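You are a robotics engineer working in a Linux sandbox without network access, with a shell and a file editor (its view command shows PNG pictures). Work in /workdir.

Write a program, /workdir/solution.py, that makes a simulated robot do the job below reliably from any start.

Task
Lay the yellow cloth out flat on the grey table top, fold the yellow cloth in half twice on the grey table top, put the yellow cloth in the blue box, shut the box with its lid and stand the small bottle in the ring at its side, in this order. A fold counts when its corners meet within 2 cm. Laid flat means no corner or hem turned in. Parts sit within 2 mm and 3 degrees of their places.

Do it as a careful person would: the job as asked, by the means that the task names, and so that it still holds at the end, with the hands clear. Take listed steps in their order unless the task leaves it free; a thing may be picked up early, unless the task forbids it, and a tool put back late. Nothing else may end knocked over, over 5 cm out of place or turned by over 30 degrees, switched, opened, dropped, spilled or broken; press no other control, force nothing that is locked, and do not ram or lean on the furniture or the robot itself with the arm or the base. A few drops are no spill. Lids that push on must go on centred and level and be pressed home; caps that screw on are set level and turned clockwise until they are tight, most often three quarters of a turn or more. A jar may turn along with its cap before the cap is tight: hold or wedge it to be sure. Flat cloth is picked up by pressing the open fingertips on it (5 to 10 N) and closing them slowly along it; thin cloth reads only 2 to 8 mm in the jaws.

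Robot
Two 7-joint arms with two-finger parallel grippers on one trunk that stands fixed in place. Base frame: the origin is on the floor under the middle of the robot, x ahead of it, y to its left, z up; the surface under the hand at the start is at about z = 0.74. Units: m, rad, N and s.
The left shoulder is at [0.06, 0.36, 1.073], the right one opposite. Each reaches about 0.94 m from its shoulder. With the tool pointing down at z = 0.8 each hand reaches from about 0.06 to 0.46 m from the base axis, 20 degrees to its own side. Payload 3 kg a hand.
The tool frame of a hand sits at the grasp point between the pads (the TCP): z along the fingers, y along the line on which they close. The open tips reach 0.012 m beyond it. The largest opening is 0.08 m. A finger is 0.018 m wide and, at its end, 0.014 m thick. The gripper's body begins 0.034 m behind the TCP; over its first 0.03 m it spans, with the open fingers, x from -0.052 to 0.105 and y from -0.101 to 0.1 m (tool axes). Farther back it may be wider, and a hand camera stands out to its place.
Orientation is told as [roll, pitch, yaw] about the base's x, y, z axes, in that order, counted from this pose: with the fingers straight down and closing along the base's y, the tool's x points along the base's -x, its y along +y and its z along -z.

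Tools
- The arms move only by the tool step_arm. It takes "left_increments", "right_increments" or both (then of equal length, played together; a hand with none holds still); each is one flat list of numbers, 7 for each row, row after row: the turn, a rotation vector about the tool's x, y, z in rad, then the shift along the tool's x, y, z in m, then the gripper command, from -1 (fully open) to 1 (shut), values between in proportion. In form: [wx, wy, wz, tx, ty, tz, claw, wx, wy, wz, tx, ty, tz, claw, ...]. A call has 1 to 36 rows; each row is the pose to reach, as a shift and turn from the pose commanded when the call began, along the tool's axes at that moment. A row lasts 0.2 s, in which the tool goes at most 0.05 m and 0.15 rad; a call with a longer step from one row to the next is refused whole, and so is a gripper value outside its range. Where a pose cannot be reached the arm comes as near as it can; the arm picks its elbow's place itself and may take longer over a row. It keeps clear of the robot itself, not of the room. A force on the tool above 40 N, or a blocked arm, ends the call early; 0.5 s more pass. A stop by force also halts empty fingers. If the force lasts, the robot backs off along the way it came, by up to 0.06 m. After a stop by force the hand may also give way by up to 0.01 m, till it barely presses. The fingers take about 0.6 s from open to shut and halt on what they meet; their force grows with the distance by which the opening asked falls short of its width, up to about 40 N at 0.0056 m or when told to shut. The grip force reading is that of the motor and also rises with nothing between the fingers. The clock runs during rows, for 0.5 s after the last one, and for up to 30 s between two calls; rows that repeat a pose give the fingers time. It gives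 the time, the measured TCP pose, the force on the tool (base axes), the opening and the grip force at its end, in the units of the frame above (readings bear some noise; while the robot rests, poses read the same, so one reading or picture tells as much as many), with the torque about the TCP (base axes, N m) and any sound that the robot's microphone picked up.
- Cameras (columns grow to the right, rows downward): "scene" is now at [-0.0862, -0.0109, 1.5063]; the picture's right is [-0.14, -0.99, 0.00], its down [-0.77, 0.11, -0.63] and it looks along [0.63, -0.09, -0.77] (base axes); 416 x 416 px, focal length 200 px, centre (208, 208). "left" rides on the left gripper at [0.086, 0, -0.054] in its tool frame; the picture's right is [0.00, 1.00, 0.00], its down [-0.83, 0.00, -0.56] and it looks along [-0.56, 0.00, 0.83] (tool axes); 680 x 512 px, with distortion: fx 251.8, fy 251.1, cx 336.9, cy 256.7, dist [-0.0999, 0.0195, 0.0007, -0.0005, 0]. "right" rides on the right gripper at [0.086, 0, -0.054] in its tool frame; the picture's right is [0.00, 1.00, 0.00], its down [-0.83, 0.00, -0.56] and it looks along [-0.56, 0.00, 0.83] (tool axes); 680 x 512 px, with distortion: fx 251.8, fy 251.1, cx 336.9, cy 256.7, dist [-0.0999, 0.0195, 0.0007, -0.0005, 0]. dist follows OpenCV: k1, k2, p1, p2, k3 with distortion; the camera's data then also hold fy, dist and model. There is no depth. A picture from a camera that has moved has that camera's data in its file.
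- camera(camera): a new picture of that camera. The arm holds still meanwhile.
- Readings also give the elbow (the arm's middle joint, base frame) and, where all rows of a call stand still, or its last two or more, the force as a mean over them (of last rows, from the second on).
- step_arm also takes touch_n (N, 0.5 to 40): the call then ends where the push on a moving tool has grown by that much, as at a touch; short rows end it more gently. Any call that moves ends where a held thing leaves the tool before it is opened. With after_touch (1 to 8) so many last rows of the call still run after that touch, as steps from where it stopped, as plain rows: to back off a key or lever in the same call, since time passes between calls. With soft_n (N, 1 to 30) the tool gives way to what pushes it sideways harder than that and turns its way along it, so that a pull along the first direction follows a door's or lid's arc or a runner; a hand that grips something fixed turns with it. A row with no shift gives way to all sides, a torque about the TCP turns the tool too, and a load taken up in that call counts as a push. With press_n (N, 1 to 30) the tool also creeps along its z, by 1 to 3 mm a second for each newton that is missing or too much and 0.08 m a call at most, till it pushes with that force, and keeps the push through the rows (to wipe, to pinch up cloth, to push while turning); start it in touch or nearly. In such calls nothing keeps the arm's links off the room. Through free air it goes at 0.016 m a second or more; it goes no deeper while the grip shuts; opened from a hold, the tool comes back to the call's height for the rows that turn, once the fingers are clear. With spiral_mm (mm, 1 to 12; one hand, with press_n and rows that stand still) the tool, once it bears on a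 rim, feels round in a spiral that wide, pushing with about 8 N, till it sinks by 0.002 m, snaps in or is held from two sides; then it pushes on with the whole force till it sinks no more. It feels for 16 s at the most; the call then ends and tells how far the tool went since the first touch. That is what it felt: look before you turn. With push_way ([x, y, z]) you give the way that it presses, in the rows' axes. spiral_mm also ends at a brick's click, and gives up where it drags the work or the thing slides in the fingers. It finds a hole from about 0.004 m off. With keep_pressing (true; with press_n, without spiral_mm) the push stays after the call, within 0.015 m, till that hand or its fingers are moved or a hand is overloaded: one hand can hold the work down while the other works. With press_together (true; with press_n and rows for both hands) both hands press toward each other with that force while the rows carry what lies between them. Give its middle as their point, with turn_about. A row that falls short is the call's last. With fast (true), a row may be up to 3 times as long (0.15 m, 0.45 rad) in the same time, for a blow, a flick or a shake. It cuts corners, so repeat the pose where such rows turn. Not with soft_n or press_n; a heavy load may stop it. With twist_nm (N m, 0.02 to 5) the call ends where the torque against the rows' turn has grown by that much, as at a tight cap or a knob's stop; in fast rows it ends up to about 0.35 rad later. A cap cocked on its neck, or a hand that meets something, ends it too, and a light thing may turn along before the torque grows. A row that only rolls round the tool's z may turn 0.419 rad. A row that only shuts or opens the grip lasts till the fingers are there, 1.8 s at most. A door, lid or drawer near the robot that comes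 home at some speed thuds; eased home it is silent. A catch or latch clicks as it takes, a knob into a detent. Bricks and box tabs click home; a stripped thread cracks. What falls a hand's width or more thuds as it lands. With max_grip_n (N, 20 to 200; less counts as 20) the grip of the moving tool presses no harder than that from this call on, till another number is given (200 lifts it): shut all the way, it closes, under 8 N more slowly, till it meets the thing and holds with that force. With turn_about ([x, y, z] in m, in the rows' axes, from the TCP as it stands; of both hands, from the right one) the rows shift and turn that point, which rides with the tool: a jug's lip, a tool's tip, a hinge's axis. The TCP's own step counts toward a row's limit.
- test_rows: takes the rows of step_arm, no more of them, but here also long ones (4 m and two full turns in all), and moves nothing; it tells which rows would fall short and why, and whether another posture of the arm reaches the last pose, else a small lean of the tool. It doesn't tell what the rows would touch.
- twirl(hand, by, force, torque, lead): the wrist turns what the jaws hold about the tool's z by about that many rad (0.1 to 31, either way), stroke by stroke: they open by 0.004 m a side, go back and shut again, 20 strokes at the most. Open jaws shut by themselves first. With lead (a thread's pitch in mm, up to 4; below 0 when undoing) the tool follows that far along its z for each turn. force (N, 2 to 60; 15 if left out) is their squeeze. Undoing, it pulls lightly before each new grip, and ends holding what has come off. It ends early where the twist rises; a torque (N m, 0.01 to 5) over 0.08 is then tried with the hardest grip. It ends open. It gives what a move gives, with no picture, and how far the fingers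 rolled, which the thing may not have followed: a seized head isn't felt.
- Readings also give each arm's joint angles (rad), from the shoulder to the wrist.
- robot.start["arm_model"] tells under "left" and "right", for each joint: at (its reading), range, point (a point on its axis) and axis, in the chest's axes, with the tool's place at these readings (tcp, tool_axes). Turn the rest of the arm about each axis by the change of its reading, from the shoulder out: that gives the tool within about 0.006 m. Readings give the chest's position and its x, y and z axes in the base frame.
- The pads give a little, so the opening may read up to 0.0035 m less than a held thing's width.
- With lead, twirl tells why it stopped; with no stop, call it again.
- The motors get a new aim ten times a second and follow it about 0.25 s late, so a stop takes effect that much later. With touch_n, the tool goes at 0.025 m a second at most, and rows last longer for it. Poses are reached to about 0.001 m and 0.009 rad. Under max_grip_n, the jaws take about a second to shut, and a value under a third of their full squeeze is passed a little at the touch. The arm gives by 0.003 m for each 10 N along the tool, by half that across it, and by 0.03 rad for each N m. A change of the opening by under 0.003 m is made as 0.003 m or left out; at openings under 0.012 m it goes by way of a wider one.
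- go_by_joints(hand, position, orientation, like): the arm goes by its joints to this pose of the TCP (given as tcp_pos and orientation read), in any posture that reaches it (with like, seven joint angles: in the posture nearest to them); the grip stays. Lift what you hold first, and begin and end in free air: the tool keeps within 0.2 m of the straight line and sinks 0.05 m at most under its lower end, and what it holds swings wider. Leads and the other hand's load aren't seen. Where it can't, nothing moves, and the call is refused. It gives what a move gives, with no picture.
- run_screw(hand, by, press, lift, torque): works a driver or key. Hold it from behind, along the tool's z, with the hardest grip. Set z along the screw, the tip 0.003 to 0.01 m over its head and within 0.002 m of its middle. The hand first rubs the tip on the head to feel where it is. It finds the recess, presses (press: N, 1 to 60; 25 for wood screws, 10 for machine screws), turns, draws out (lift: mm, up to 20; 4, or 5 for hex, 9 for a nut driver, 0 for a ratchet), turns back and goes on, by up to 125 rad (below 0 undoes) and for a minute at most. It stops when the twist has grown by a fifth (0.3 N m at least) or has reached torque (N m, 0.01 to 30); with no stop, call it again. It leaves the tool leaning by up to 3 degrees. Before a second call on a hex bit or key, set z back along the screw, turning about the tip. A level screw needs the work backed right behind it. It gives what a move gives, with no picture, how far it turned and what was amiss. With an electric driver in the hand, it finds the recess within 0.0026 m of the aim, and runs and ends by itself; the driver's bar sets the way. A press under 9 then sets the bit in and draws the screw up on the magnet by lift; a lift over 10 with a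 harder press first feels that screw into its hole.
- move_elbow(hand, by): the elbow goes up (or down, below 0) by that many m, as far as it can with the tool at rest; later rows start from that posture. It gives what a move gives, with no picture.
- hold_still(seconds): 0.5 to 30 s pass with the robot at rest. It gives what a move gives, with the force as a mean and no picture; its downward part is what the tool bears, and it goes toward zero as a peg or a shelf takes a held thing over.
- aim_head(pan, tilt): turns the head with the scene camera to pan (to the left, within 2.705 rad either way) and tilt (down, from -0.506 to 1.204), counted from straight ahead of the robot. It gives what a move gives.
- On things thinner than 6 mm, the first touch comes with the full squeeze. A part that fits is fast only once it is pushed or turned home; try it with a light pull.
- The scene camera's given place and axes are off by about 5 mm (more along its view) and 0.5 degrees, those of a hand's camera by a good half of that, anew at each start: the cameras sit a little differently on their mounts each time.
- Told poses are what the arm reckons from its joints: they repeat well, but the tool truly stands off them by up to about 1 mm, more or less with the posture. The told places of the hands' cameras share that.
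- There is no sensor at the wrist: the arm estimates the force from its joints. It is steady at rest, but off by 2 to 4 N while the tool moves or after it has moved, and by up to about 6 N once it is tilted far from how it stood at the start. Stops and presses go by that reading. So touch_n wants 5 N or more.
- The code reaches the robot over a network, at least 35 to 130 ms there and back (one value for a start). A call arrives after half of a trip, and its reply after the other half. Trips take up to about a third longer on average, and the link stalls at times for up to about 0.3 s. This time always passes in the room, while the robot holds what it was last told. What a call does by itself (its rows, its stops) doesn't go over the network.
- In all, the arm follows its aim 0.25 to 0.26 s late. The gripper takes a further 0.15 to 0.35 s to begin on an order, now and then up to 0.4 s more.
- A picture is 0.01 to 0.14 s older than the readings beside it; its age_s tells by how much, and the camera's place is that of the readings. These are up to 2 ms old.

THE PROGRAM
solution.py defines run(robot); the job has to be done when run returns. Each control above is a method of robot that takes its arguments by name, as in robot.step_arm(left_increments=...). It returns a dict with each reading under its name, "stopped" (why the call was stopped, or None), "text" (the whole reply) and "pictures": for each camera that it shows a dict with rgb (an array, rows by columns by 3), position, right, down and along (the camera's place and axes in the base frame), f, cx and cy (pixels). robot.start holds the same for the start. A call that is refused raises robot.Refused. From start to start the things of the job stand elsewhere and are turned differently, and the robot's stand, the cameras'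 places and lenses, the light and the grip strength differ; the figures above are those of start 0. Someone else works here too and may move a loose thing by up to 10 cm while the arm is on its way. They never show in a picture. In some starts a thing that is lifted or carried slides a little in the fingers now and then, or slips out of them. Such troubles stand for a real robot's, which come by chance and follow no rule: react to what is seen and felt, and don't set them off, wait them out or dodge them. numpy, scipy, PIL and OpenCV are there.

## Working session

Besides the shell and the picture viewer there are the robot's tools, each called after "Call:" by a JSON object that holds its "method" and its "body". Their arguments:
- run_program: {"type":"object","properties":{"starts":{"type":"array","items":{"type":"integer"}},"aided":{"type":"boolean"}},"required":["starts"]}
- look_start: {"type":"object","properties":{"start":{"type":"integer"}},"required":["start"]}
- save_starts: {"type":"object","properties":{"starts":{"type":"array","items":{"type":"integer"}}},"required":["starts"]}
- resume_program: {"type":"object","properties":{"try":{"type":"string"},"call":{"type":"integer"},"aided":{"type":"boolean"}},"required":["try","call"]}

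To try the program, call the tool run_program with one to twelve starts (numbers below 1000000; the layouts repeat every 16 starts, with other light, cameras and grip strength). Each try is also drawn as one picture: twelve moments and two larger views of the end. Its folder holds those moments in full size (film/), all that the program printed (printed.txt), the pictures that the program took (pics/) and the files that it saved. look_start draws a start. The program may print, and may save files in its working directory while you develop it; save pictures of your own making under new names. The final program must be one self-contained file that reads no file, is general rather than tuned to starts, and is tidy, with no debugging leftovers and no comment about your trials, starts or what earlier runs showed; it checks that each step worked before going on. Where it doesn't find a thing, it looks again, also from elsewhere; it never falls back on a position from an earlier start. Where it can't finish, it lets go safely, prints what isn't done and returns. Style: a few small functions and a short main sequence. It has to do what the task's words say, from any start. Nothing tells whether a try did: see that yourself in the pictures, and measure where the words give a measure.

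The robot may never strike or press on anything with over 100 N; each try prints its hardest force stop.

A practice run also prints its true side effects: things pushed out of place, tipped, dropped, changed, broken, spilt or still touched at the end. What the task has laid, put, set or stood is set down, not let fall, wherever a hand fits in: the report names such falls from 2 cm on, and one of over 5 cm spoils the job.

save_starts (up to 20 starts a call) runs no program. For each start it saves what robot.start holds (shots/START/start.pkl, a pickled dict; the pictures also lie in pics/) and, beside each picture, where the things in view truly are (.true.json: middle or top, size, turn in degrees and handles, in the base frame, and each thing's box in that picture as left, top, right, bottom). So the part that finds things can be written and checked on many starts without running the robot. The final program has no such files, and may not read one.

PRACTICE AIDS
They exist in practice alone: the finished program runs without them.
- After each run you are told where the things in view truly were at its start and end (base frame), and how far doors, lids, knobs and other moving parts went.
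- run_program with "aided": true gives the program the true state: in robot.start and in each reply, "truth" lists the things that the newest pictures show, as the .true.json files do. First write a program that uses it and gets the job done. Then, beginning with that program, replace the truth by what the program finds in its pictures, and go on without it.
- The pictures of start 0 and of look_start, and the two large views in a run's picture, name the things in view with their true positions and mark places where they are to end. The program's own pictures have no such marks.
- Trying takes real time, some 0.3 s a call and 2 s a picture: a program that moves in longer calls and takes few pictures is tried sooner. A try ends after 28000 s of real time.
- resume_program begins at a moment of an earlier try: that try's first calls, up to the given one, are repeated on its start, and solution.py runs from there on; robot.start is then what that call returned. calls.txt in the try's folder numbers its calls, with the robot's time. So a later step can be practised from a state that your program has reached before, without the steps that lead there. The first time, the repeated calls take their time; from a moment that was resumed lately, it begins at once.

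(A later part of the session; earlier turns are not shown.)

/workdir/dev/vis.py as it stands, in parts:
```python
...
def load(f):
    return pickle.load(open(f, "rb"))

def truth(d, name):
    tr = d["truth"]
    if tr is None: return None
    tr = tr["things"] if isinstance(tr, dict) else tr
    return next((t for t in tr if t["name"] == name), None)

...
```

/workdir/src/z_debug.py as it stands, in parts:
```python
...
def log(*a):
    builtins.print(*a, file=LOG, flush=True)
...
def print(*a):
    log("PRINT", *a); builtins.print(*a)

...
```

```bash
cd /workdir; for r in runs/09[0-9]_* runs/10[0-9]_* runs/11*; do awk -v r=$r '/^FOLD 2/{f=$0} /^ROUND 2/{ if (f!="") {n=split(f,a," "); print substr(r,6), a[n-2],a[n-1],a[n], $4,$5,$6,$7,$8,$9,$10,$11,$12,$13,$14,$15,$16,$17,$18,$19,$20; f=""}}' $r/log.txt 2>/dev/null; done | sed -E 's/ +/ /g; s/\[ /[/g'; ls runs | tail -50 | tr '\n' ' '
```

```text
104_start10 -0.065 0.1103 0.09 STRIP 13 22 
104_start10 -0.041 0.1269 0.06 PACK 18 [-4 -2 21] [-3 13 14] [-3 4 9] [3 -4 5] 
104_start11 -0.021 0.1261 0.06 PACK 16 [0 -8 22] [-2 4 17] [-8 4 8] [8 -4 3] 
104_start12 -0.066 0.1163 0.0684 PACK 16 [4 -13 21] [4 3 13] [-2 1 8] [2 -1 3]
104_start4 -0.015 0.1241 0.06 PACK 13 [3 -6 20] [1 7 14] [-5 4 9] [5 -4 3]
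104_start6 -0.037 0.1234 0.06 PACK 17 [6 -8 19] [3 3 12] [-7 3 10] [7 -3 5]
104_start9 -0.038 0.1259 0.06 PACK 12 [-1 -6 24] [1 4 15] [-6 2 10] [6 -2 4] 
112_start13 -0.073 0.1161 0.0695 PACK 23 [3 -20 24] [-1 4 16] [-1 0 10] [1 0 3] 
112_start14 -0.027 0.1195 0.06 PACK 12 [-2 -10 28] [-2 2 26] [-2 2 14] [2 -2 6] 
112_start15 -0.074 0.1137 0.0815 PACK 29 [4 -28 23] [2 -2 19] [0 -2 12] [0 2 3]
112_start16 -0.05 0.1265 0.06 PACK 28 [-6 -8 23] [-8 20 9] [-2 0 9] [2 0 3] 
112_start16 -0.026 0.1113 0.09 PACK 22 [-6 -20 22] [-8 2 21] [-2 0 14] [2 0 5] 
112_start17 -0.009 0.1106 0.09 PACK 36 [6 -32 18] [-10 0 16] [-2 0 11] [2 0 5] 
112_start17 -0.054 0.1236 0.06 PACK 27 [3 -15 21] [-2 12 13] [-7 2 9] [7 -2 4] 
112_start17 -0.081 0.1184 0.06 PACK 23 [2 0 21] [-4 22 10] [-2 -1 9] [2 1 3] 
112_start17 -0.05 0.1101 0.09 PACK 21 [8 -19 23] [2 -3 14] [0 1 8] [0 -1 3]
112_start19 -0.009 0.1196 0.06 PACK 14 [-4 -6 22] [-6 8 18] [-2 2 8] [2 -2 3] 
112_start21 -0.016 0.1211 0.06 PACK 16 [0 -8 20] [-6 6 13] [-4 0 9] [4 0 3] 
112_start23 -0.022 0.1165 0.0676 PACK 23 [4 -22 29] [-2 -2 17] [0 1 11] [0 -1 6]
112_start24 -0.078 0.1171 0.0646 PACK 23 [4 -8 21] [2 14 17] [2 -2 9] [-2 2 3]
112_start24 -0.01 0.1106 0.09 PACK 39 [15 -35 20] [0 -3 17] [2 -1 11] [-2 1 5]
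112_start24 -0.014 0.1105 0.09 PACK 32 [-4 -32 21] [-12 0 20] [0 0 9] [0 0 3] 
112_start24 -0.005 0.1156 0.0722 PACK 23 [8 -19 24] [0 3 16] [2 0 11] [-2 0 5]
080_start7 081_start7 082_start7 083_start7 084_start7 085_start7 086_start7 087_start7 088_start7 089_start7 090_start7 091_start2 091_start4 091_start5 091_start8 092_start2 093_start5 094_start2 095_start5 096_start2 097_start5 098_start2 099_start2 100_start2 101_start2 102_start5 103_start2 104_start10 104_start11 104_start12 104_start4 104_start6 104_start9 105_start12 106_start10 107_start4 108_start11 109_start11 110_start11 111_start11 112_start13 112_start14 112_start15 112_start16 112_start17 112_start18 112_start19 112_start21 112_start23 112_start24 
```

```bash
cd /workdir; ls -t dev | head -30 | tr '\n' ' '; for r in runs/08[5-9]_* runs/09[0-9]_* runs/10[0-3]_*; do echo "== $r"; grep -E "^(FOLD|VARIANT|ROUND 2|RES|PACK)" $r/log.txt | sed -E "s/array//g; s/ +/ /g; s/\[ /[/g; s/'//g" | cut -c1-200 | tail -4; done
```

```text
e34.py f1.py e33.py t8.py t7.py meas.py f2e.py f2d.py f2c.py crop.py e32.py f2b.py sd.py e31.py f2.py e30.py ca.sh moments.py packs.py e29.py e28.py e27.py e26.py e25.py e24.py e23.py e22.py e21.py e20.py side.py == runs/085_start7
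VARIANT dict(opening=0.025, drag=(0.01,0.04), y=-0.022, force=15)
== runs/086_start7
VARIANT dict(opening=0.02, drag=(0.005,0.008), force=15)
== runs/087_start7
VARIANT dict(opening=0.015, drag=(0.01,0.025), y=-0.015, force=15, press=9)
== runs/088_start7
VARIANT dict(opening=0.015, y=-0.015, force=15, press=9, path=[(0.085,0.825),(0.045,0.805),(0.03,0.786)])
== runs/089_start7
VARIANT dict(opening=0.015, y=-0.015, force=15, press=9, path=[(0.05,0.812,0.012),(0.025,0.802,0.005)])
== runs/090_start7
VARIANT dict(opening=0.015, y=-0.007, force=15, press=9, path=[(0.085,0.825),(0.045,0.805),(0.03,0.786)])
== runs/091_start2
FOLD {left: ([0.6461, 0.14 ]), right: ([0.6469, -0.1401])} {left: ([0.814 , 0.1413]), right: ([0.8127, -0.1356])} {left: ([-0.1122, 0.0014]), right: ([-0.1115, 0.0025])}
FOLD {right: ([0.8206, -0.1453])} {right: ([0.8125, 0.0226])} {right: ([0.0117, -0.1045])}
ROUND 2 347 PACK 37 [-1 0 18] [0 -11 9] [-10 16 7] [10 -16 3]
ROUND 2 393 PACK 25 [-3 8 22] [-10 18 17] [-5 2 13] [5 -2 7]
== runs/091_start4
== runs/091_start5
FOLD {left: ([0.6541, 0.1401]), right: ([0.6523, -0.1387])} {left: ([0.8221, 0.1439]), right: ([0.8191, -0.1363])} {left: ([-0.1138, -0. ]), right: ([-0.1104, 0.0008])}
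FOLD {right: ([0.8259, -0.138 ])} {right: ([0.8199, 0.04 ])} {right: ([0.0063, -0.0956])}
ROUND 2 359 PACK 21 [-14 -14 24] [-10 -2 16] [0 3 10] [0 -3 3]
ROUND 2 408 PACK 24 [-16 -15 27] [-12 -3 20] [0 3 14] [0 -3 7]
== runs/091_start8
FOLD {left: ([0.6505, 0.1416]), right: ([0.6489, -0.1379])} {left: ([0.8177, 0.1458]), right: ([0.8146, -0.1327])} {left: ([-0.1094, -0.0002]), right: ([-0.1123, 0.0013])}
FOLD {right: ([0.819 , -0.1408])} {right: ([0.8268, 0.0374])} {right: ([0.0152, -0.102 ])}
ROUND 2 548 PACK 17 [-1 -14 25] [-1 2 21] [-4 2 13] [4 -2 4]
ROUND 2 603 PACK 17 [-1 -3 26] [-11 4 19] [-5 2 14] [5 -2 8]
== runs/092_start2
VARIANT (0.8125, 0.0226), [[(-0.087,0.812),(-0.072,0.783),0.02],[(-0.072,0.783,0.02)],[(-0.052,0.783,0.045)],[(-0.032,0.783)],[(-0.012,0.783)],[(-0.002,0.833)]], True
== runs/093_start5
VARIANT (0.8199, 0.04), [[(-0.087,0.812),(-0.072,0.783),0.02],[(-0.072,0.783,0.02)],[(-0.052,0.783,0.045)],[(-0.032,0.783)],[(-0.012,0.783)],[(-0.002,0.833)]], True
== runs/094_start2
VARIANT (0.8125, 0.0226), [[(-0.087,0.812),(-0.072,0.783),0.02],[(-0.072,0.783,0.02)],[(-0.052,0.783,0.045),(-0.04,0.785),(-0.01,0.808),(0,0.833)]], False
== runs/095_start5
VARIANT (0.8199, 0.04), [[(-0.087,0.812),(-0.072,0.783),0.02],[(-0.072,0.783,0.02)],[(-0.052,0.783,0.045),(-0.04,0.785),(-0.01,0.808),(0,0.833)]], False
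== runs/096_start2
VARIANT (0.8125, 0.0226), [[(-0.087,0.812),(-0.072,0.777),0.02],[(-0.072,0.777,0.02)],[(-0.06,0.783,0.04),(-0.04,0.795),(-0.01,0.8),(0,0.833)]], False
== runs/097_start5
VARIANT (0.8199, 0.04), [[(-0.087,0.812),(-0.072,0.777),0.02],[(-0.072,0.777,0.02)],[(-0.06,0.783,0.04),(-0.04,0.795),(-0.01,0.8),(0,0.833)]], False
== runs/098_start2
VARIANT (0.8125, 0.0226), [[(-0.087,0.812),(-0.072,0.783),0.02],[(-0.072,0.783,0.02)],[(-0.052,0.783,0.045),(-0.012,0.783),(-0.002,0.833),0.049]], False
== runs/099_start2
VARIANT (0.8125, 0.0226), [[(-0.087,0.812),(-0.072,0.79),0.02],[(-0.077,0.79,0.02)],[(-0.102,0.79,0.07)],[(-0.005,0.786),(0.005,0.833)]], False
== runs/100_start2
VARIANT (0.8125, 0.0226), [[(-0.087,0.812),(-0.072,0.787,None,0.35,1.61),0.02],[(-0.072,0.787,0.02,0.35,1.61),(-0.072,0.787,0.02,0.35,1.61),(-0.072,0.787,0.02,0.35,1.61)],[(-0.052,0.789,0.045,0.35,1.6
== runs/101_start2
VARIANT (0.8125, 0.0226), [[(-0.087,0.812),(-0.072,0.775),0.02],[(-0.072,0.775,0.02)],[(-0.052,0.777,0.045),(-0.012,0.777),(-0.002,0.833)]], False
== runs/102_start5
VARIANT (0.8199,0.04), [[(-0.081,0.812),(-0.066,0.783),0.02],[(-0.066,0.783,0.02)],[(-0.046,0.783,0.045),(-0.006,0.783),(0.004,0.833)]], 0
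== runs/103_start2
VARIANT (0.8125,0.0226), [[(-0.107,0.812),(-0.092,0.783),0.02],[(-0.092,0.783,0.02)],[(-0.072,0.783,0.045),(-0.032,0.783),(-0.022,0.833)]], 0
```

```bash
cd /workdir; cat dev/packs.py dev/lib.py dev/show.py; ls dev/f2*; cat dev/f2.py | head -40; sed -n '/^ROUND 1 202/,/^ROUND 2/p' runs/112_start15/log.txt | cut -c1-220
```

```text
from vis import *
import sys,os
# packs.py cols files... : magnified top views of the cloth with true corners
ims=[]
for f in sys.argv[2:]:
    d=load(f); t=truth(d,'yellow cloth'); c=t['centre']; res=float(os.environ.get("RES",.0007))
    W=float(os.environ.get("W",.11)); box=(c[0]-.11,c[0]+.11,c[1]-W,c[1]+W); im=ortho(d['pic'],0.755,*box,res).copy()
    im=cv2.convertScaleAbs(im,alpha=min(2.0,130/np.median(im)))
    for k,q in enumerate(t['own_corners']):
        e=d['pic']['position']; q=np.array(q); q=e+(q-e)*(0.755-e[2])/(q[2]-e[2])
        p=(int((box[3]-q[1])/res),int((box[1]-q[0])/res)); cv2.circle(im,p,2,(255,0,0),1); cv2.putText(im,str(k),(p[0]+3,p[1]),0,.35,(255,0,0))
    cv2.putText(im,'/'.join(f.split('/')[-2:])[:16],(2,12),0,.42,(0,255,0)); ims.append(im)
sheet(ims,int(sys.argv[1]))
import sys, os
log = print
exec("".join(open('/workdir/src/' + f).read() for f in ('a_core.py', 'b_see.py', 'c_find.py', 'd_cloth.py')))
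from vis import load, truth, sheet
import glob, time
np.set_printoptions(precision=3, suppress=True, linewidth=200)
from vis import *
import sys
# show.py cols width files...
cols,w=int(sys.argv[1]),int(sys.argv[2]); ims=[]
for f in sys.argv[3:]:
    d=load(f); im=d['pic']['rgb']; im=cv2.resize(im,(w,int(w*im.shape[0]/im.shape[1])),interpolation=cv2.INTER_AREA)
    im=cv2.convertScaleAbs(im,alpha=min(2.0,110/np.median(im)))
    cv2.putText(im,'/'.join(f.split('/')[-2:])[:-4],(2,12),0,.42,(0,255,0)); ims.append(im)
sheet(ims,cols)
dev/f2.py
dev/f2b.py
dev/f2c.py
dev/f2d.py
dev/f2e.py
from vis import *
import sys,re
# f2.py rundirs : second-fold errors in the strip's axes, relative to the bottom pair's middle
ims=[]
for r in sys.argv[1:]:
    L=open(r+'/log.txt').read().split('\n'); cams=[l.split()[0] for l in open(r+'/calls.txt') if 'camera' in l]
    for i,l in enumerate(L):
        if l.startswith('FOLD') and "'left'" not in l:
            n=lambda l:int(l.split()[1])
            before=[n(x) for x in L[:i] if x.startswith('  shot') and 'view_cloth' in x][-1]
            mid=[n(x) for x in L[:i] if x.startswith('  shot')][-1]
            after=[n(x) for x in L[i:] if x.startswith('  shot') and 'view_cloth' in x]
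            if not after: continue
            f=lambda k:glob.glob(f'{r}/s{k:03d}*')[0]
            c0,cm,c1=[np.array(truth(load(f(k)),'yellow cloth')['own_corners'])*1000 for k in (before,mid,after[0])]
            o=np.argsort(c0[:,1]); o=[*sorted(o[:2],key=lambda k:c0[k,2]),*sorted(o[2:],key=lambda k:-c0[k,2])]
            c0,cm,c1=c0[o],cm[o],c1[o]
            v=np.array([float(x) for x in re.findall(r'-?\d+\.\d*',l)])[:4].reshape(2,2)*1000
            w=[x for x in L[:i] if ' pinch ' in x][-1]; z=np.r_[c1[2:,:2].mean(0),740]
            I=lambda a:'('+','.join(str(int(round(x))) for x in a)+')'
            m=[x for x in L[i:] if x.startswith('measures')][:1]
            print(r[-11:],'call',cams[mid-1] if len(cams)>=mid else '','Btop Ttop Tbot Bbot',*[I(p-z) for p in c1],'err',I((c1[:2].mean(0)-z)[:2]),'max',round(np.linalg.norm(c1[:,None,:2]-c1[:,:2],axis=-1).max()),'goal',I(v[1]-z[:2]),'slid',I(c1[2:,:2].mean(0)-cm[2:,:2].mean(0)),*re.findall(r'w=([0-9.]+)',w),re.sub(r'\s+',' ',m[0])[9:26] if m else '')
            ims.append(f(after[0]))
open('/tmp/files','w').write(' '.join(ims))
ROUND 1 202 STRIP 2 5
measures folded once [0.138 0.284] [0.0043 0.0036 0.0058 0.0053] 0.961
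t=204.1 fold R [ 0.755  0.025  0.851  0.007  0.007 -0.021] F=[0.4, -1.0, 0.0] w=0.0483 gf=0 E=[ 0.34 -0.21  1.14] q=[ 0.5  1.1  0.1  0.9 -0.1  1.1  0.5] 
  shot 19 right fold-far_corners [[0.814, -0.139, 0.746], [0.814, -0.134, 0.751], [0.808, 0.136, 0.757], [0.81, 0.137, 0.744]] 0.51
t=205.2 pinch R [ 0.755  0.024  0.899  0.007  0.007 -0.021] F=[1.4, -1.1, -1.5] w=0.0483 gf=0 E=[ 0.34 -0.21  1.16] q=[ 0.5  1.   0.1  0.9 -0.1  1.2  0.5] 
t=206.7 pinch R [ 0.756 -0.109  0.821  0.012  0.005 -0.002] F=[0.0, -0.5, -0.1] w=0.0483 gf=0 E=[ 0.34 -0.27  1.2 ] q=[ 0.3  0.9  0.1  1.3 -0.1  0.9  0.4] 
t=210.3 pinch R [ 0.756 -0.11   0.762  0.012 -0.005 -0.002] F=[1.1, -1.4, -0.5] w=0.0483 gf=0 E=[ 0.36 -0.26  1.17] q=[ 0.3  1.   0.1  1.3 -0.1  0.8  0.4] 
t=212.2 pinch R [ 0.757 -0.109  0.757  0.012  0.    -0.007] F=[-2.0, -2.7, 13.4] w=0.0483 gf=0 E=[ 0.36 -0.26  1.16] q=[ 0.3  1.   0.1  1.3 -0.1  0.8  0.4] 
t=214.6 pinch R [ 0.758 -0.108  0.758  0.013  0.002 -0.005] F=[-1.1, 0.6, 12.5] w=0.0082 gf=28 E=[ 0.36 -0.26  1.16] q=[ 0.3  1.   0.1  1.3 -0.1  0.8  0.4] 
t=215.4 pinch R [ 0.756 -0.11   0.764  0.012 -0.002  0.002] F=[0.7, 0.3, -1.1] w=0.008 gf=27 E=[ 0.36 -0.26  1.17] q=[ 0.3  1.   0.1  1.3 -0.1  0.8  0.4] 
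t=217.9 fold R [ 0.756 -0.084  0.85   0.005 -0.002  0.003] F=[0.1, -1.4, -1.3] w=0.008 gf=27 E=[ 0.34 -0.26  1.21] q=[ 0.3  0.9  0.1  1.3 -0.1  1.   0.4] 
  shot 20 right fold-far_corners [[0.805, -0.111, 0.832], [0.799, -0.115, 0.845], [0.83, 0.021, 0.757], [0.833, 0.025, 0.744]] 0.28
FOLD 2 [ 0.6761 -0.1414  0.8135 -0.1379] [0.6977 0.0363 0.8351 0.0225] [ 0.0221 -0.1048  0.0232 -0.1151] -0.074 0.1137 0.0815
t=219.6 fold R [ 0.773 -0.053  0.784 -0.063 -0.002  0.   ] F=[0.7, -1.1, -0.6] w=0.0078 gf=28 E=[ 0.36 -0.24  1.13] q=[ 0.4  1.1  0.   1.  -0.1  1.   0.5] 
t=221.1 fold R [ 0.772 -0.053  0.784 -0.068 -0.002 -0.004] F=[0.1, -0.2, -0.3] w=0.0199 gf=0 E=[ 0.36 -0.24  1.13] q=[ 0.4  1.1  0.   1.  -0.1  1.   0.5] 
t=223.9 fold R [ 0.776  0.016  0.832 -0.071  0.048 -0.086] F=[0.8, -0.5, -1.5] w=0.0449 gf=0 E=[ 0.35 -0.22  1.13] q=[ 0.5  1.1  0.1  0.9 -0.1  1.   0.6] 
t=225.0 view_cloth R [ 0.776  0.017  0.901 -0.071  0.05  -0.086] F=[0.0, -1.3, -1.0] w=0.0449 gf=0 E=[ 0.34 -0.22  1.16] q=[ 0.5  1.   0.1  0.9 -0.   1.1  0.6] 
t=226.4 view_cloth R [ 0.694 -0.     1.049  0.005 -0.002 -0.007] F=[0.4, -0.4, -2.0] w=0.08 gf=0 E=[ 0.28 -0.24  1.28] q=[ 0.5  0.6  0.1  1.2 -0.1  1.3  0.5] 
  shot 21 right box_cloth-view_cloth [[0.836, -0.005, 0.763], [0.835, 0.021, 0.759], [0.832, 0.021, 0.752], [0.833, 0.024, 0.743]] 0.28
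ROUND 2 226 PACK 29 [  4 -28  23] [ 2 -2 19] [ 0 -2 12] [0 2 3]
```

```bash
cd /workdir; ls runs/112_start15 | grep -v pkl; ls runs/104_start9 | grep -v pkl; diff runs/104_start9/solution.py runs/112_start15/solution.py 2>/dev/null | head -80
```

```text
calls.txt
film
film.png
log.txt
pics
printed.txt
solution.py
calls.txt
film
film.png
log.txt
pics
printed.txt
solution.py
18c18
< ROOM, GAP = 0.375, 0.042
---
> ROOM, BY_WALL, GAP = 0.375, -0.78, 0.042
67c67,68
<     return t[np.argmin(np.maximum(np.hypot(out, up), 0.705) - np.minimum(out, 0.36) + abs(t) / 1000)]
---
>     least = np.interp(z, [0.8, 1.02], [0.22, 0.36])
>     return t[np.argmin(np.maximum(np.hypot(out, up), 0.705) - np.minimum(out, least) + abs(t) / 1000)]
257a259
>         self.bluish = self.seen & (colour > 0.26) & (hue > 195) & (hue < 260)
304c306
<     for hole in plan.outlines(plan.blue, holes=True):
---
>     for hole in plan.outlines(plan.blue, holes=True) + plan.outlines(plan.bluish, holes=True):
315c317
<         if 0.00015 < area(patch) < 0.0015 and plan.orange[around].mean() < 0.1:
---
>         if 0.00007 < area(patch) < 0.0015 and plan.orange[around].mean() < 0.1:
465c467
<     known.update(cloth=search(rig, "cloth", see_cloth, TABLE), folds=0, dragged=False, slack=0.0)
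---
>     known.update(cloth=search(rig, "cloth", see_cloth, TABLE), folds=0, dragged=False, passed=None, misses=0)
474c476
<           "folded once": ((0.136, 0.272), (0.152, 0.291), 0.014, 0.93),
---
>           "folded once": ((0.136, 0.272), (0.152, 0.291), 0.0125, 0.93),
504c506
<     def measures(self, shape, slack=0.0):
---
>     def measures(self, shape, slack=0):
512,513c514,516
<     def walled_in(self):
<         return self.plan.blue[abs(norm(self.plan.xy - self.centre) - 0.09) < 0.01].mean() > 0.3
---
>     def lies_in(self, box):
>         around = abs(norm(self.plan.xy - self.centre) - 0.09) < 0.01
>         return abs(spun(self.centre - box[:2], -box[3])).max() < BOX / 2 and self.plan.blue[around].mean() > 0.3
698,699c701,702
< FOLDS = {1: ({"right": (0, 0.014), "left": (1, -0.014)}, 0.034, 0.023, 0.063, 0.005, 0.774),
<          2: ({"right": (0, 0.08)}, 0.048, 0.03, 0.06, 0.001, 0.783)}
---
> FOLDS = {1: ({"right": (0, 0.014), "left": (1, -0.014)}, 0.034, 0.023, 0.063, (0.005, 0.001), 0.774),
>          2: ({"right": (0, 0.08)}, 0.048, 0.03, 0.06, (0.001, 0.001), 0.783)}
730c733
<     goal = far + slid + aside * across
---
>     goal = far + slid + np.outer(aside, across)
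747a751,758
> # The way down of the folded cloth (ahead, left, height): its hanging open side trails, so that no corner tucks under.
> LANDING = np.array([(0.014, 0.082, 0.9), (0.014, 0.082, 0.836), (0.01, 0.055, 0.818), (0.005, 0.028, 0.804), (0, 0, 0.783), (0, 0, 0.772)])
> 
> 
> def landing(xy, yaw):
>     return [aim("right", xy[:2] + spun(place[:2], yaw), place[2], yaw) for place in LANDING]
> 
> 
749d759
<     """Carry the folded cloth to just left of a place, where its open side will touch down."""
751,752c761,762
<     way = (here, here[3]), ([0.64, -0.38], (here[3] + yaw) / 2), (xy[:2] + spun(np.array([0.012, 0.05]), yaw), yaw)
<     rig.go("right", *(aim("right", at, 0.9, turn) for at, turn in way), step=0.035, hold=1)
---
>     rig.go("right", aim("right", here, 0.9, here[3]), aim("right", [0.64, -0.38], 0.9, (here[3] + yaw) / 2),
>            landing(xy, yaw)[0], step=0.035, hold=1)
756,760c766,767
<     """Lower the folded cloth with its hanging side trailing, so that no corner tucks under, and smooth it."""
<     path = [aim("right", xy[:2] + spun(np.array(off), yaw), z, yaw)
<             for *off, z in ((0.012, 0.05, 0.812), (0.005, 0.025, 0.802), (0, 0, 0.783), (0, 0, 0.772))]
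<     rig.go("right", path[0])
<     rig.go("right", *path[1:], step=0.005, touch_n=8)
---
>     rig.go("right", landing(xy, yaw)[1])
>     rig.go("right", *landing(xy, yaw)[2:], step=0.005, touch_n=8)
784c791,794
<     """Look at the cloth and make the move that its shape calls for. Returns whether it lies twice folded in the box."""
---
>     """Look at the cloth and make the move that its shape calls for. Returns whether it lies twice folded in the box.
> 
>     A poor fold is shaken out and made anew. The test eases for a shape that has passed it before, and after many misses.
```

```bash
cd /workdir/dev; cat > f2f.py <<'E'
from vis import *
import sys,re
ims=[];mids=[];pre=[]
for r in sys.argv[1:]:
    L=open(r+'/log.txt').read().split('\n')
    for i,l in enumerate(L):
        if l.startswith('FOLD 2'):
            n=lambda l:int(l.split()[1])
            before=[n(x) for x in L[:i] if x.startswith('  shot') and 'view_cloth' in x][-1]
            mid=[n(x) for x in L[:i] if x.startswith('  shot')][-1]
            after=[n(x) for x in L[i:] if x.startswith('  shot') and 'view_cloth' in x]
            if not after: continue
            f=lambda k:glob.glob(f'{r}/s{k:03d}*')[0]
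            c0,cm,c1=[np.array(truth(load(f(k)),'yellow cloth')['own_corners'])*1000 for k in (before,mid,after[0])]
            o=np.argsort(c0[:,1]); o=[*sorted(o[:2],key=lambda k:c0[k,2]),*sorted(o[2:],key=lambda k:-c0[k,2])]
            c0,cm,c1=c0[o],cm[o],c1[o]
            tcp=load(f(mid))['pose']['right'][:3]*1000
            w=[x for x in L[:i] if ' pinch ' in x][-1]; z=np.r_[c1[2:,:2].mean(0),740]
            I=lambda a:'('+','.join(str(int(round(x))) for x in a)+')'
            print(r[-11:],mid,*l.split()[-2:],'strip R',I(c0[1]-c0[0]),'L',I(c0[2]-c0[3]),'mid outer',I(cm[0]-tcp),'inner',I(cm[1]-tcp),'end',*[I(p-z) for p in c1[:3]],'d',round(c1[1,1]-c1[0,1]),*re.findall(r'w=([0-9.]+)',w))
            ims.append(f(after[0])); mids.append(f(mid)); pre.append(f(before))
open('/tmp/files','w').write(' '.join(ims)); open('/tmp/mids','w').write(' '.join(mids)); open('/tmp/pre','w').write(' '.join(pre))
E
python f2f.py ../runs/104_* ../runs/112_*; python packs.py 6 $(cat /tmp/files)
```

```text
104_start10 20 0.1103 0.09 strip R (18,17,11) L (-9,10,6) mid outer (43,-15,-43) inner (56,-27,-13) end (0,-96,29) (10,-76,46) (-4,5,14) d 20 0.0076
104_start10 33 0.1269 0.06 strip R (5,12,13) L (-7,7,7) mid outer (46,-22,-16) inner (39,-24,5) end (-4,-2,21) (-3,13,14) (-3,4,9) d 15 0.0078
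104_start11 19 0.1261 0.06 strip R (5,12,5) L (-15,7,5) mid outer (47,-18,-19) inner (46,-26,2) end (0,-8,22) (-2,4,17) (-8,4,8) d 13 0.0077
104_start12 21 0.1163 0.0684 strip R (0,10,18) L (-7,2,14) mid outer (48,-18,-18) inner (42,-26,6) end (4,-13,21) (4,3,13) (-2,1,8) d 16 0.009
/104_start4 33 0.1241 0.06 strip R (2,13,13) L (-12,7,16) mid outer (52,-18,-25) inner (54,-17,-5) end (3,-6,20) (1,7,14) (-5,4,9) d 13 0.009
/104_start6 25 0.1234 0.06 strip R (-6,11,15) L (-17,5,14) mid outer (49,-28,-18) inner (50,-23,-2) end (6,-8,19) (3,3,12) (-7,3,10) d 11 0.009
/104_start9 27 0.1259 0.06 strip R (5,11,14) L (-14,2,14) mid outer (46,-16,-27) inner (52,-19,-1) end (-1,-6,24) (1,4,15) (-6,2,10) d 11 0.0089
112_start13 27 0.1161 0.0695 strip R (2,10,12) L (-3,2,10) mid outer (60,-5,-16) inner (54,-21,-1) end (3,-20,24) (-1,4,16) (-1,0,10) d 23 0.0078
112_start14 40 0.1195 0.06 strip R (1,12,5) L (-3,4,8) mid outer (46,-25,-26) inner (47,-25,-6) end (-2,-10,28) (-2,2,26) (-2,2,14) d 12 0.0072
112_start15 20 0.1137 0.0815 strip R (0,5,5) L (-2,-1,13) mid outer (49,-27,-18) inner (43,-31,-5) end (4,-28,23) (2,-2,19) (0,-2,12) d 26 0.008
112_start16 25 0.1265 0.06 strip R (5,8,14) L (-7,0,16) mid outer (47,-11,-10) inner (49,-28,-10) end (-6,-8,23) (-8,20,9) (-2,0,9) d 28 0.0078
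112_start16 40 0.1113 0.09 strip R (3,6,7) L (-7,-2,15) mid outer (40,-26,-25) inner (49,-24,-7) end (-6,-20,22) (-8,2,21) (-2,0,14) d 22 0.0086
112_start17 19 0.1106 0.09 strip R (-4,6,9) L (-3,2,6) mid outer (50,-23,-39) inner (49,-25,-19) end (6,-32,18) (-10,0,16) (-2,0,11) d 33 0.0081
112_start17 44 0.1236 0.06 strip R (3,10,5) L (-15,4,9) mid outer (53,-4,-8) inner (47,-25,-7) end (3,-15,21) (-2,12,13) (-7,2,9) d 27 0.0072
112_start17 59 0.1184 0.06 strip R (-4,3,8) L (-3,0,6) mid outer (46,-34,-16) inner (43,-34,-9) end (2,0,21) (-4,22,10) (-2,-1,9) d 22 0.0085
112_start17 76 0.1101 0.09 strip R (0,5,11) L (-1,2,5) mid outer (55,-25,-29) inner (57,-25,-15) end (8,-19,23) (2,-3,14) (0,1,8) d 16 0.0083
112_start19 23 0.1196 0.06 strip R (2,6,12) L (-3,2,6) mid outer (46,-26,-15) inner (50,-20,-1) end (-4,-6,22) (-6,8,18) (-2,2,8) d 14 0.0086
112_start21 25 0.1211 0.06 strip R (-3,10,15) L (-9,-1,15) mid outer (50,-22,-27) inner (45,-28,-6) end (0,-8,20) (-6,6,13) (-4,0,9) d 15 0.0085
112_start23 25 0.1165 0.0676 strip R (3,6,7) L (-1,2,6) mid outer (67,-8,-38) inner (58,-16,-17) end (4,-22,29) (-2,-2,17) (0,1,11) d 20 0.0071
112_start24 34 0.1171 0.0646 strip R (3,1,5) L (3,-1,8) mid outer (51,-22,-20) inner (55,-21,-12) end (4,-8,21) (2,14,17) (2,-2,9) d 23 0.0086
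112_start24 53 0.1106 0.09 strip R (-5,3,10) L (4,-1,7) mid outer (43,-34,-26) inner (46,-28,-5) end (15,-35,20) (0,-3,17) (2,-1,11) d 32 0.0092
112_start24 72 0.1105 0.09 strip R (4,5,5) L (0,-1,6) mid outer (42,-28,-34) inner (44,-28,-22) end (-4,-32,21) (-12,0,20) (0,0,9) d 32 0.0089
112_start24 90 0.1156 0.0722 strip R (-1,4,13) L (2,1,7) mid outer (43,-34,-28) inner (45,-30,-17) end (8,-19,24) (0,3,16) (2,0,11) d 22 0.0089
```

View /tmp/m.png

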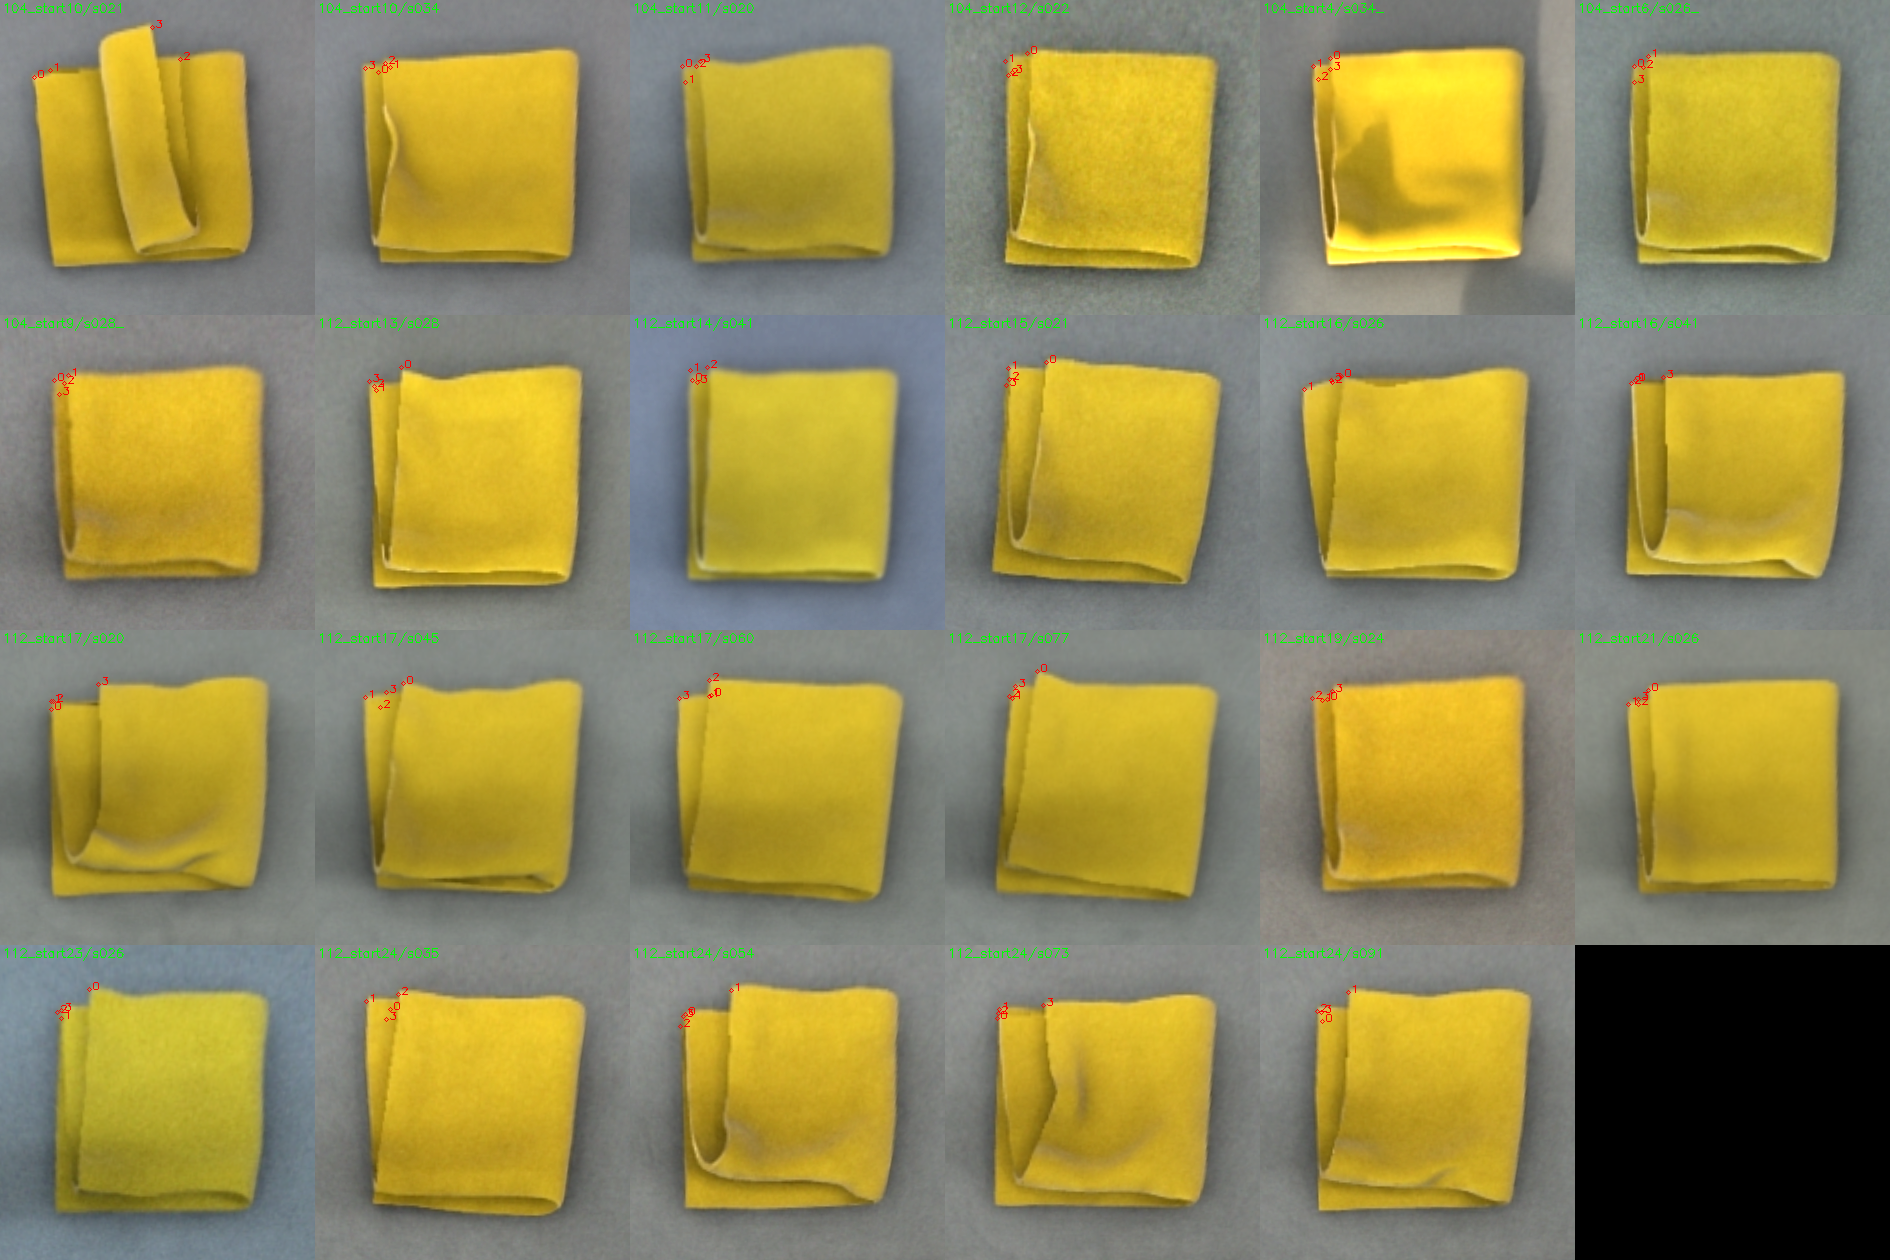

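```bash
cd /workdir; for r in runs/09[2-9]_* runs/10[0-3]_*; do echo "== $r $(grep VARIANT $r/log.txt | cut -c1-150)"; grep -E "shot" $r/log.txt | tail -1 | cut -c1-200; done; cat dev/e32.py
```

```text
== runs/092_start2 VARIANT (0.8125, 0.0226), [[(-0.087,0.812),(-0.072,0.783),0.02],[(-0.072,0.783,0.02)],[(-0.052,0.783,0.045)],[(-0.032,0.783)],[(-0.012,0.783)],[(-0.00
  shot 8 right run-view_cloth [[0.821, 0.014, 0.743], [0.811, 0.019, 0.749], [0.801, 0.046, 0.747], [0.811, 0.029, 0.758]] 0.28
== runs/093_start5 VARIANT (0.8199, 0.04), [[(-0.087,0.812),(-0.072,0.783),0.02],[(-0.072,0.783,0.02)],[(-0.052,0.783,0.045)],[(-0.032,0.783)],[(-0.012,0.783)],[(-0.002,
  shot 8 right run-view_cloth [[0.828, 0.035, 0.743], [0.813, 0.024, 0.764], [0.817, 0.036, 0.756], [0.826, 0.04, 0.75]] 0.29
== runs/094_start2 VARIANT (0.8125, 0.0226), [[(-0.087,0.812),(-0.072,0.783),0.02],[(-0.072,0.783,0.02)],[(-0.052,0.783,0.045),(-0.04,0.785),(-0.01,0.808),(0,0.833)]], F
  shot 2 right run-view_cloth [[0.821, 0.014, 0.743], [0.81, 0.018, 0.756], [0.812, -0.027, 0.781], [0.817, -0.037, 0.774]] 0.25
== runs/095_start5 VARIANT (0.8199, 0.04), [[(-0.087,0.812),(-0.072,0.783),0.02],[(-0.072,0.783,0.02)],[(-0.052,0.783,0.045),(-0.04,0.785),(-0.01,0.808),(0,0.833)]], Fal
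  shot 2 right run-view_cloth [[0.827, 0.036, 0.743], [0.812, 0.025, 0.764], [0.817, 0.037, 0.756], [0.826, 0.042, 0.75]] 0.28
== runs/096_start2 VARIANT (0.8125, 0.0226), [[(-0.087,0.812),(-0.072,0.777),0.02],[(-0.072,0.777,0.02)],[(-0.06,0.783,0.04),(-0.04,0.795),(-0.01,0.8),(0,0.833)]], False
  shot 2 right run-view_cloth [[0.823, 0.018, 0.743], [0.811, 0.023, 0.757], [0.814, -0.049, 0.78], [0.819, -0.055, 0.769]] 0.24
== runs/097_start5 VARIANT (0.8199, 0.04), [[(-0.087,0.812),(-0.072,0.777),0.02],[(-0.072,0.777,0.02)],[(-0.06,0.783,0.04),(-0.04,0.795),(-0.01,0.8),(0,0.833)]], False
  shot 2 right run-view_cloth [[0.83, 0.027, 0.743], [0.811, 0.016, 0.764], [0.814, 0.028, 0.756], [0.828, 0.032, 0.75]] 0.29
== runs/098_start2 VARIANT (0.8125, 0.0226), [[(-0.087,0.812),(-0.072,0.783),0.02],[(-0.072,0.783,0.02)],[(-0.052,0.783,0.045),(-0.012,0.783),(-0.002,0.833),0.049]], Fal
  shot 2 right run-view_cloth [[0.82, 0.015, 0.743], [0.811, 0.021, 0.749], [0.8, 0.047, 0.746], [0.808, 0.033, 0.757]] 0.28
== runs/099_start2 VARIANT (0.8125, 0.0226), [[(-0.087,0.812),(-0.072,0.79),0.02],[(-0.077,0.79,0.02)],[(-0.102,0.79,0.07)],[(-0.005,0.786),(0.005,0.833)]], False
  shot 2 right run-view_cloth [[0.821, 0.014, 0.743], [0.811, 0.019, 0.752], [0.815, -0.002, 0.784], [0.817, -0.016, 0.78]] 0.26
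== runs/100_start2 VARIANT (0.8125, 0.0226), [[(-0.087,0.812),(-0.072,0.787,None,0.35,1.61),0.02],[(-0.072,0.787,0.02,0.35,1.61),(-0.072,0.787,0.02,0.35,1.61),(-0.072,0.
  shot 2 right run-view_cloth [[0.82, 0.018, 0.743], [0.81, 0.023, 0.749], [0.8, 0.05, 0.746], [0.808, 0.036, 0.759]] 0.28
== runs/101_start2 VARIANT (0.8125, 0.0226), [[(-0.087,0.812),(-0.072,0.775),0.02],[(-0.072,0.775,0.02)],[(-0.052,0.777,0.045),(-0.012,0.777),(-0.002,0.833)]], False
  shot 2 right run-view_cloth [[0.82, 0.064, 0.743], [0.808, 0.068, 0.757], [0.813, -0.001, 0.78], [0.817, -0.009, 0.769]] 0.25
== runs/102_start5 VARIANT (0.8199,0.04), [[(-0.081,0.812),(-0.066,0.783),0.02],[(-0.066,0.783,0.02)],[(-0.046,0.783,0.045),(-0.006,0.783),(0.004,0.833)]], 0
  shot 5 right peek [[0.827, 0.037, 0.743], [0.813, 0.029, 0.764], [0.817, 0.041, 0.756], [0.825, 0.042, 0.749]] 0.27
== runs/103_start2 VARIANT (0.8125,0.0226), [[(-0.107,0.812),(-0.092,0.783),0.02],[(-0.092,0.783,0.02)],[(-0.072,0.783,0.045),(-0.032,0.783),(-0.022,0.833)]], 0
  shot 5 right peek [[0.82, 0.015, 0.743], [0.81, 0.021, 0.753], [0.803, 0.022, 0.757], [0.811, 0.006, 0.762]] 0.27
def peek(g, spot, toward, elevation, dist, tag):
    """Camera looks at spot from the side opposite to the bearing."""
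    eye = spot - dist * np.r_[np.cos(elevation) * unit(toward), -np.sin(elevation)]
    yaw = in_range("right", spot, toward)
    tcp = eye + np.r_[0.086 * unit(yaw), -0.054]
    g.travel({"right": aim("right", tcp, tcp[2], yaw, 0.08)})
    g.picture("right", tag)

def run(robot):
    g = Rig(robot); h = "right"; goal, legs, shots = eval(variant()); yaw = g.pose(h)[3]
    way, hold = unit(yaw + PI / 2), -0.057 * unit(yaw)
    P = lambda on, z, *gap: aim(h, np.array(goal) + hold + on * way, z, yaw, *gap)
    for leg in legs:
        step = leg.pop() if not isinstance(leg[-1], tuple) else 0.012
        g.go(h, *(P(*p) for p in leg), step=step, hold=2 * (len(leg) == 1 and len(leg[0]) == 3))
    c = view_cloth(g, np.array(goal) - 0.07, 0.758); log("ERR", corners(g))
    spot = np.r_[goal, 0.755]
    for toward, el, dist in ((PI / 4, 0.62, 0.2), (PI / 4, 1.0, 0.15), (PI / 4, 1.57, 0.13), (PI / 4, 2.0, 0.14), (-PI / 2, 0.9, 0.15), (0, 0.9, 0.15)):
        try: peek(g, spot, toward, el, dist, "peek")
        except Failed as why: log("PRINT", why)
```

```bash
cd /workdir/dev; python show.py 6 315 $(cat /tmp/mids)
```

```text
(no output)
```

View /tmp/m.png

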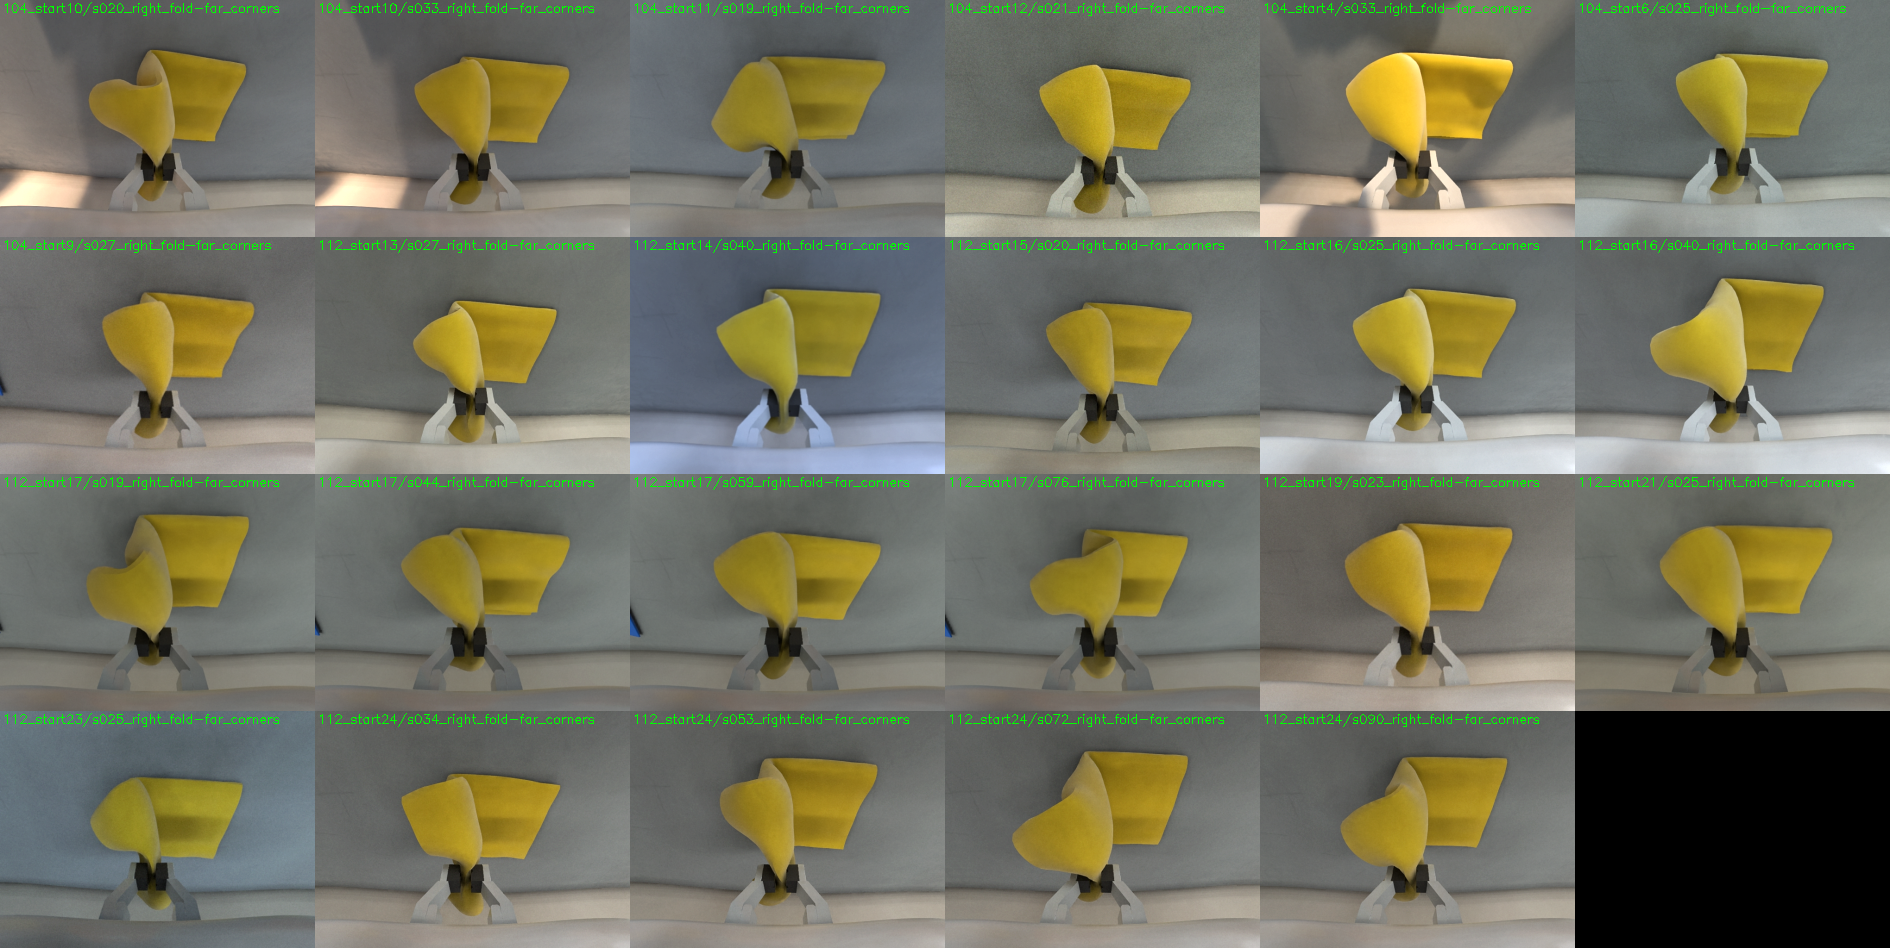

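```bash
cd /workdir/dev; cat crop.py; ls ../runs/102_start5/*.pkl ../runs/103_start2/*.pkl; python show.py 4 470 ../runs/102_start5/*peek* ../runs/103_start2/*peek*
```

```text
from vis import *
import sys,os
# crop.py cols files : raw crops around the cloth's own corners
ims=[]; H=int(os.environ.get("H",60))
for f in sys.argv[2:]:
    d=load(f); t=truth(d,'yellow cloth'); c=np.array(t['own_corners']); uv=project(d['pic'],c); m=uv.mean(0).round().astype(int)
    im=cv2.getRectSubPix(d['pic']['rgb'],(2*H,2*H),tuple(map(float,m))); k=200/(2*H)
    im=cv2.resize(im,(200,200),interpolation=cv2.INTER_CUBIC); im=cv2.convertScaleAbs(im,alpha=min(2.0,200/np.percentile(im,95)))
    for j,p in enumerate((uv-m+H)*k): cv2.circle(im,tuple(p.astype(int)),1,(255,0,0),-1)
    ims.append(im)
sheet(ims,int(sys.argv[1]))
../runs/102_start5/s001_right_run-view_cloth.pkl
../runs/102_start5/s002_right_peek.pkl
../runs/102_start5/s003_right_peek.pkl
../runs/102_start5/s004_right_peek.pkl
../runs/102_start5/s005_right_peek.pkl
../runs/103_start2/s001_right_run-view_cloth.pkl
../runs/103_start2/s002_right_peek.pkl
../runs/103_start2/s003_right_peek.pkl
../runs/103_start2/s004_right_peek.pkl
../runs/103_start2/s005_right_peek.pkl
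```

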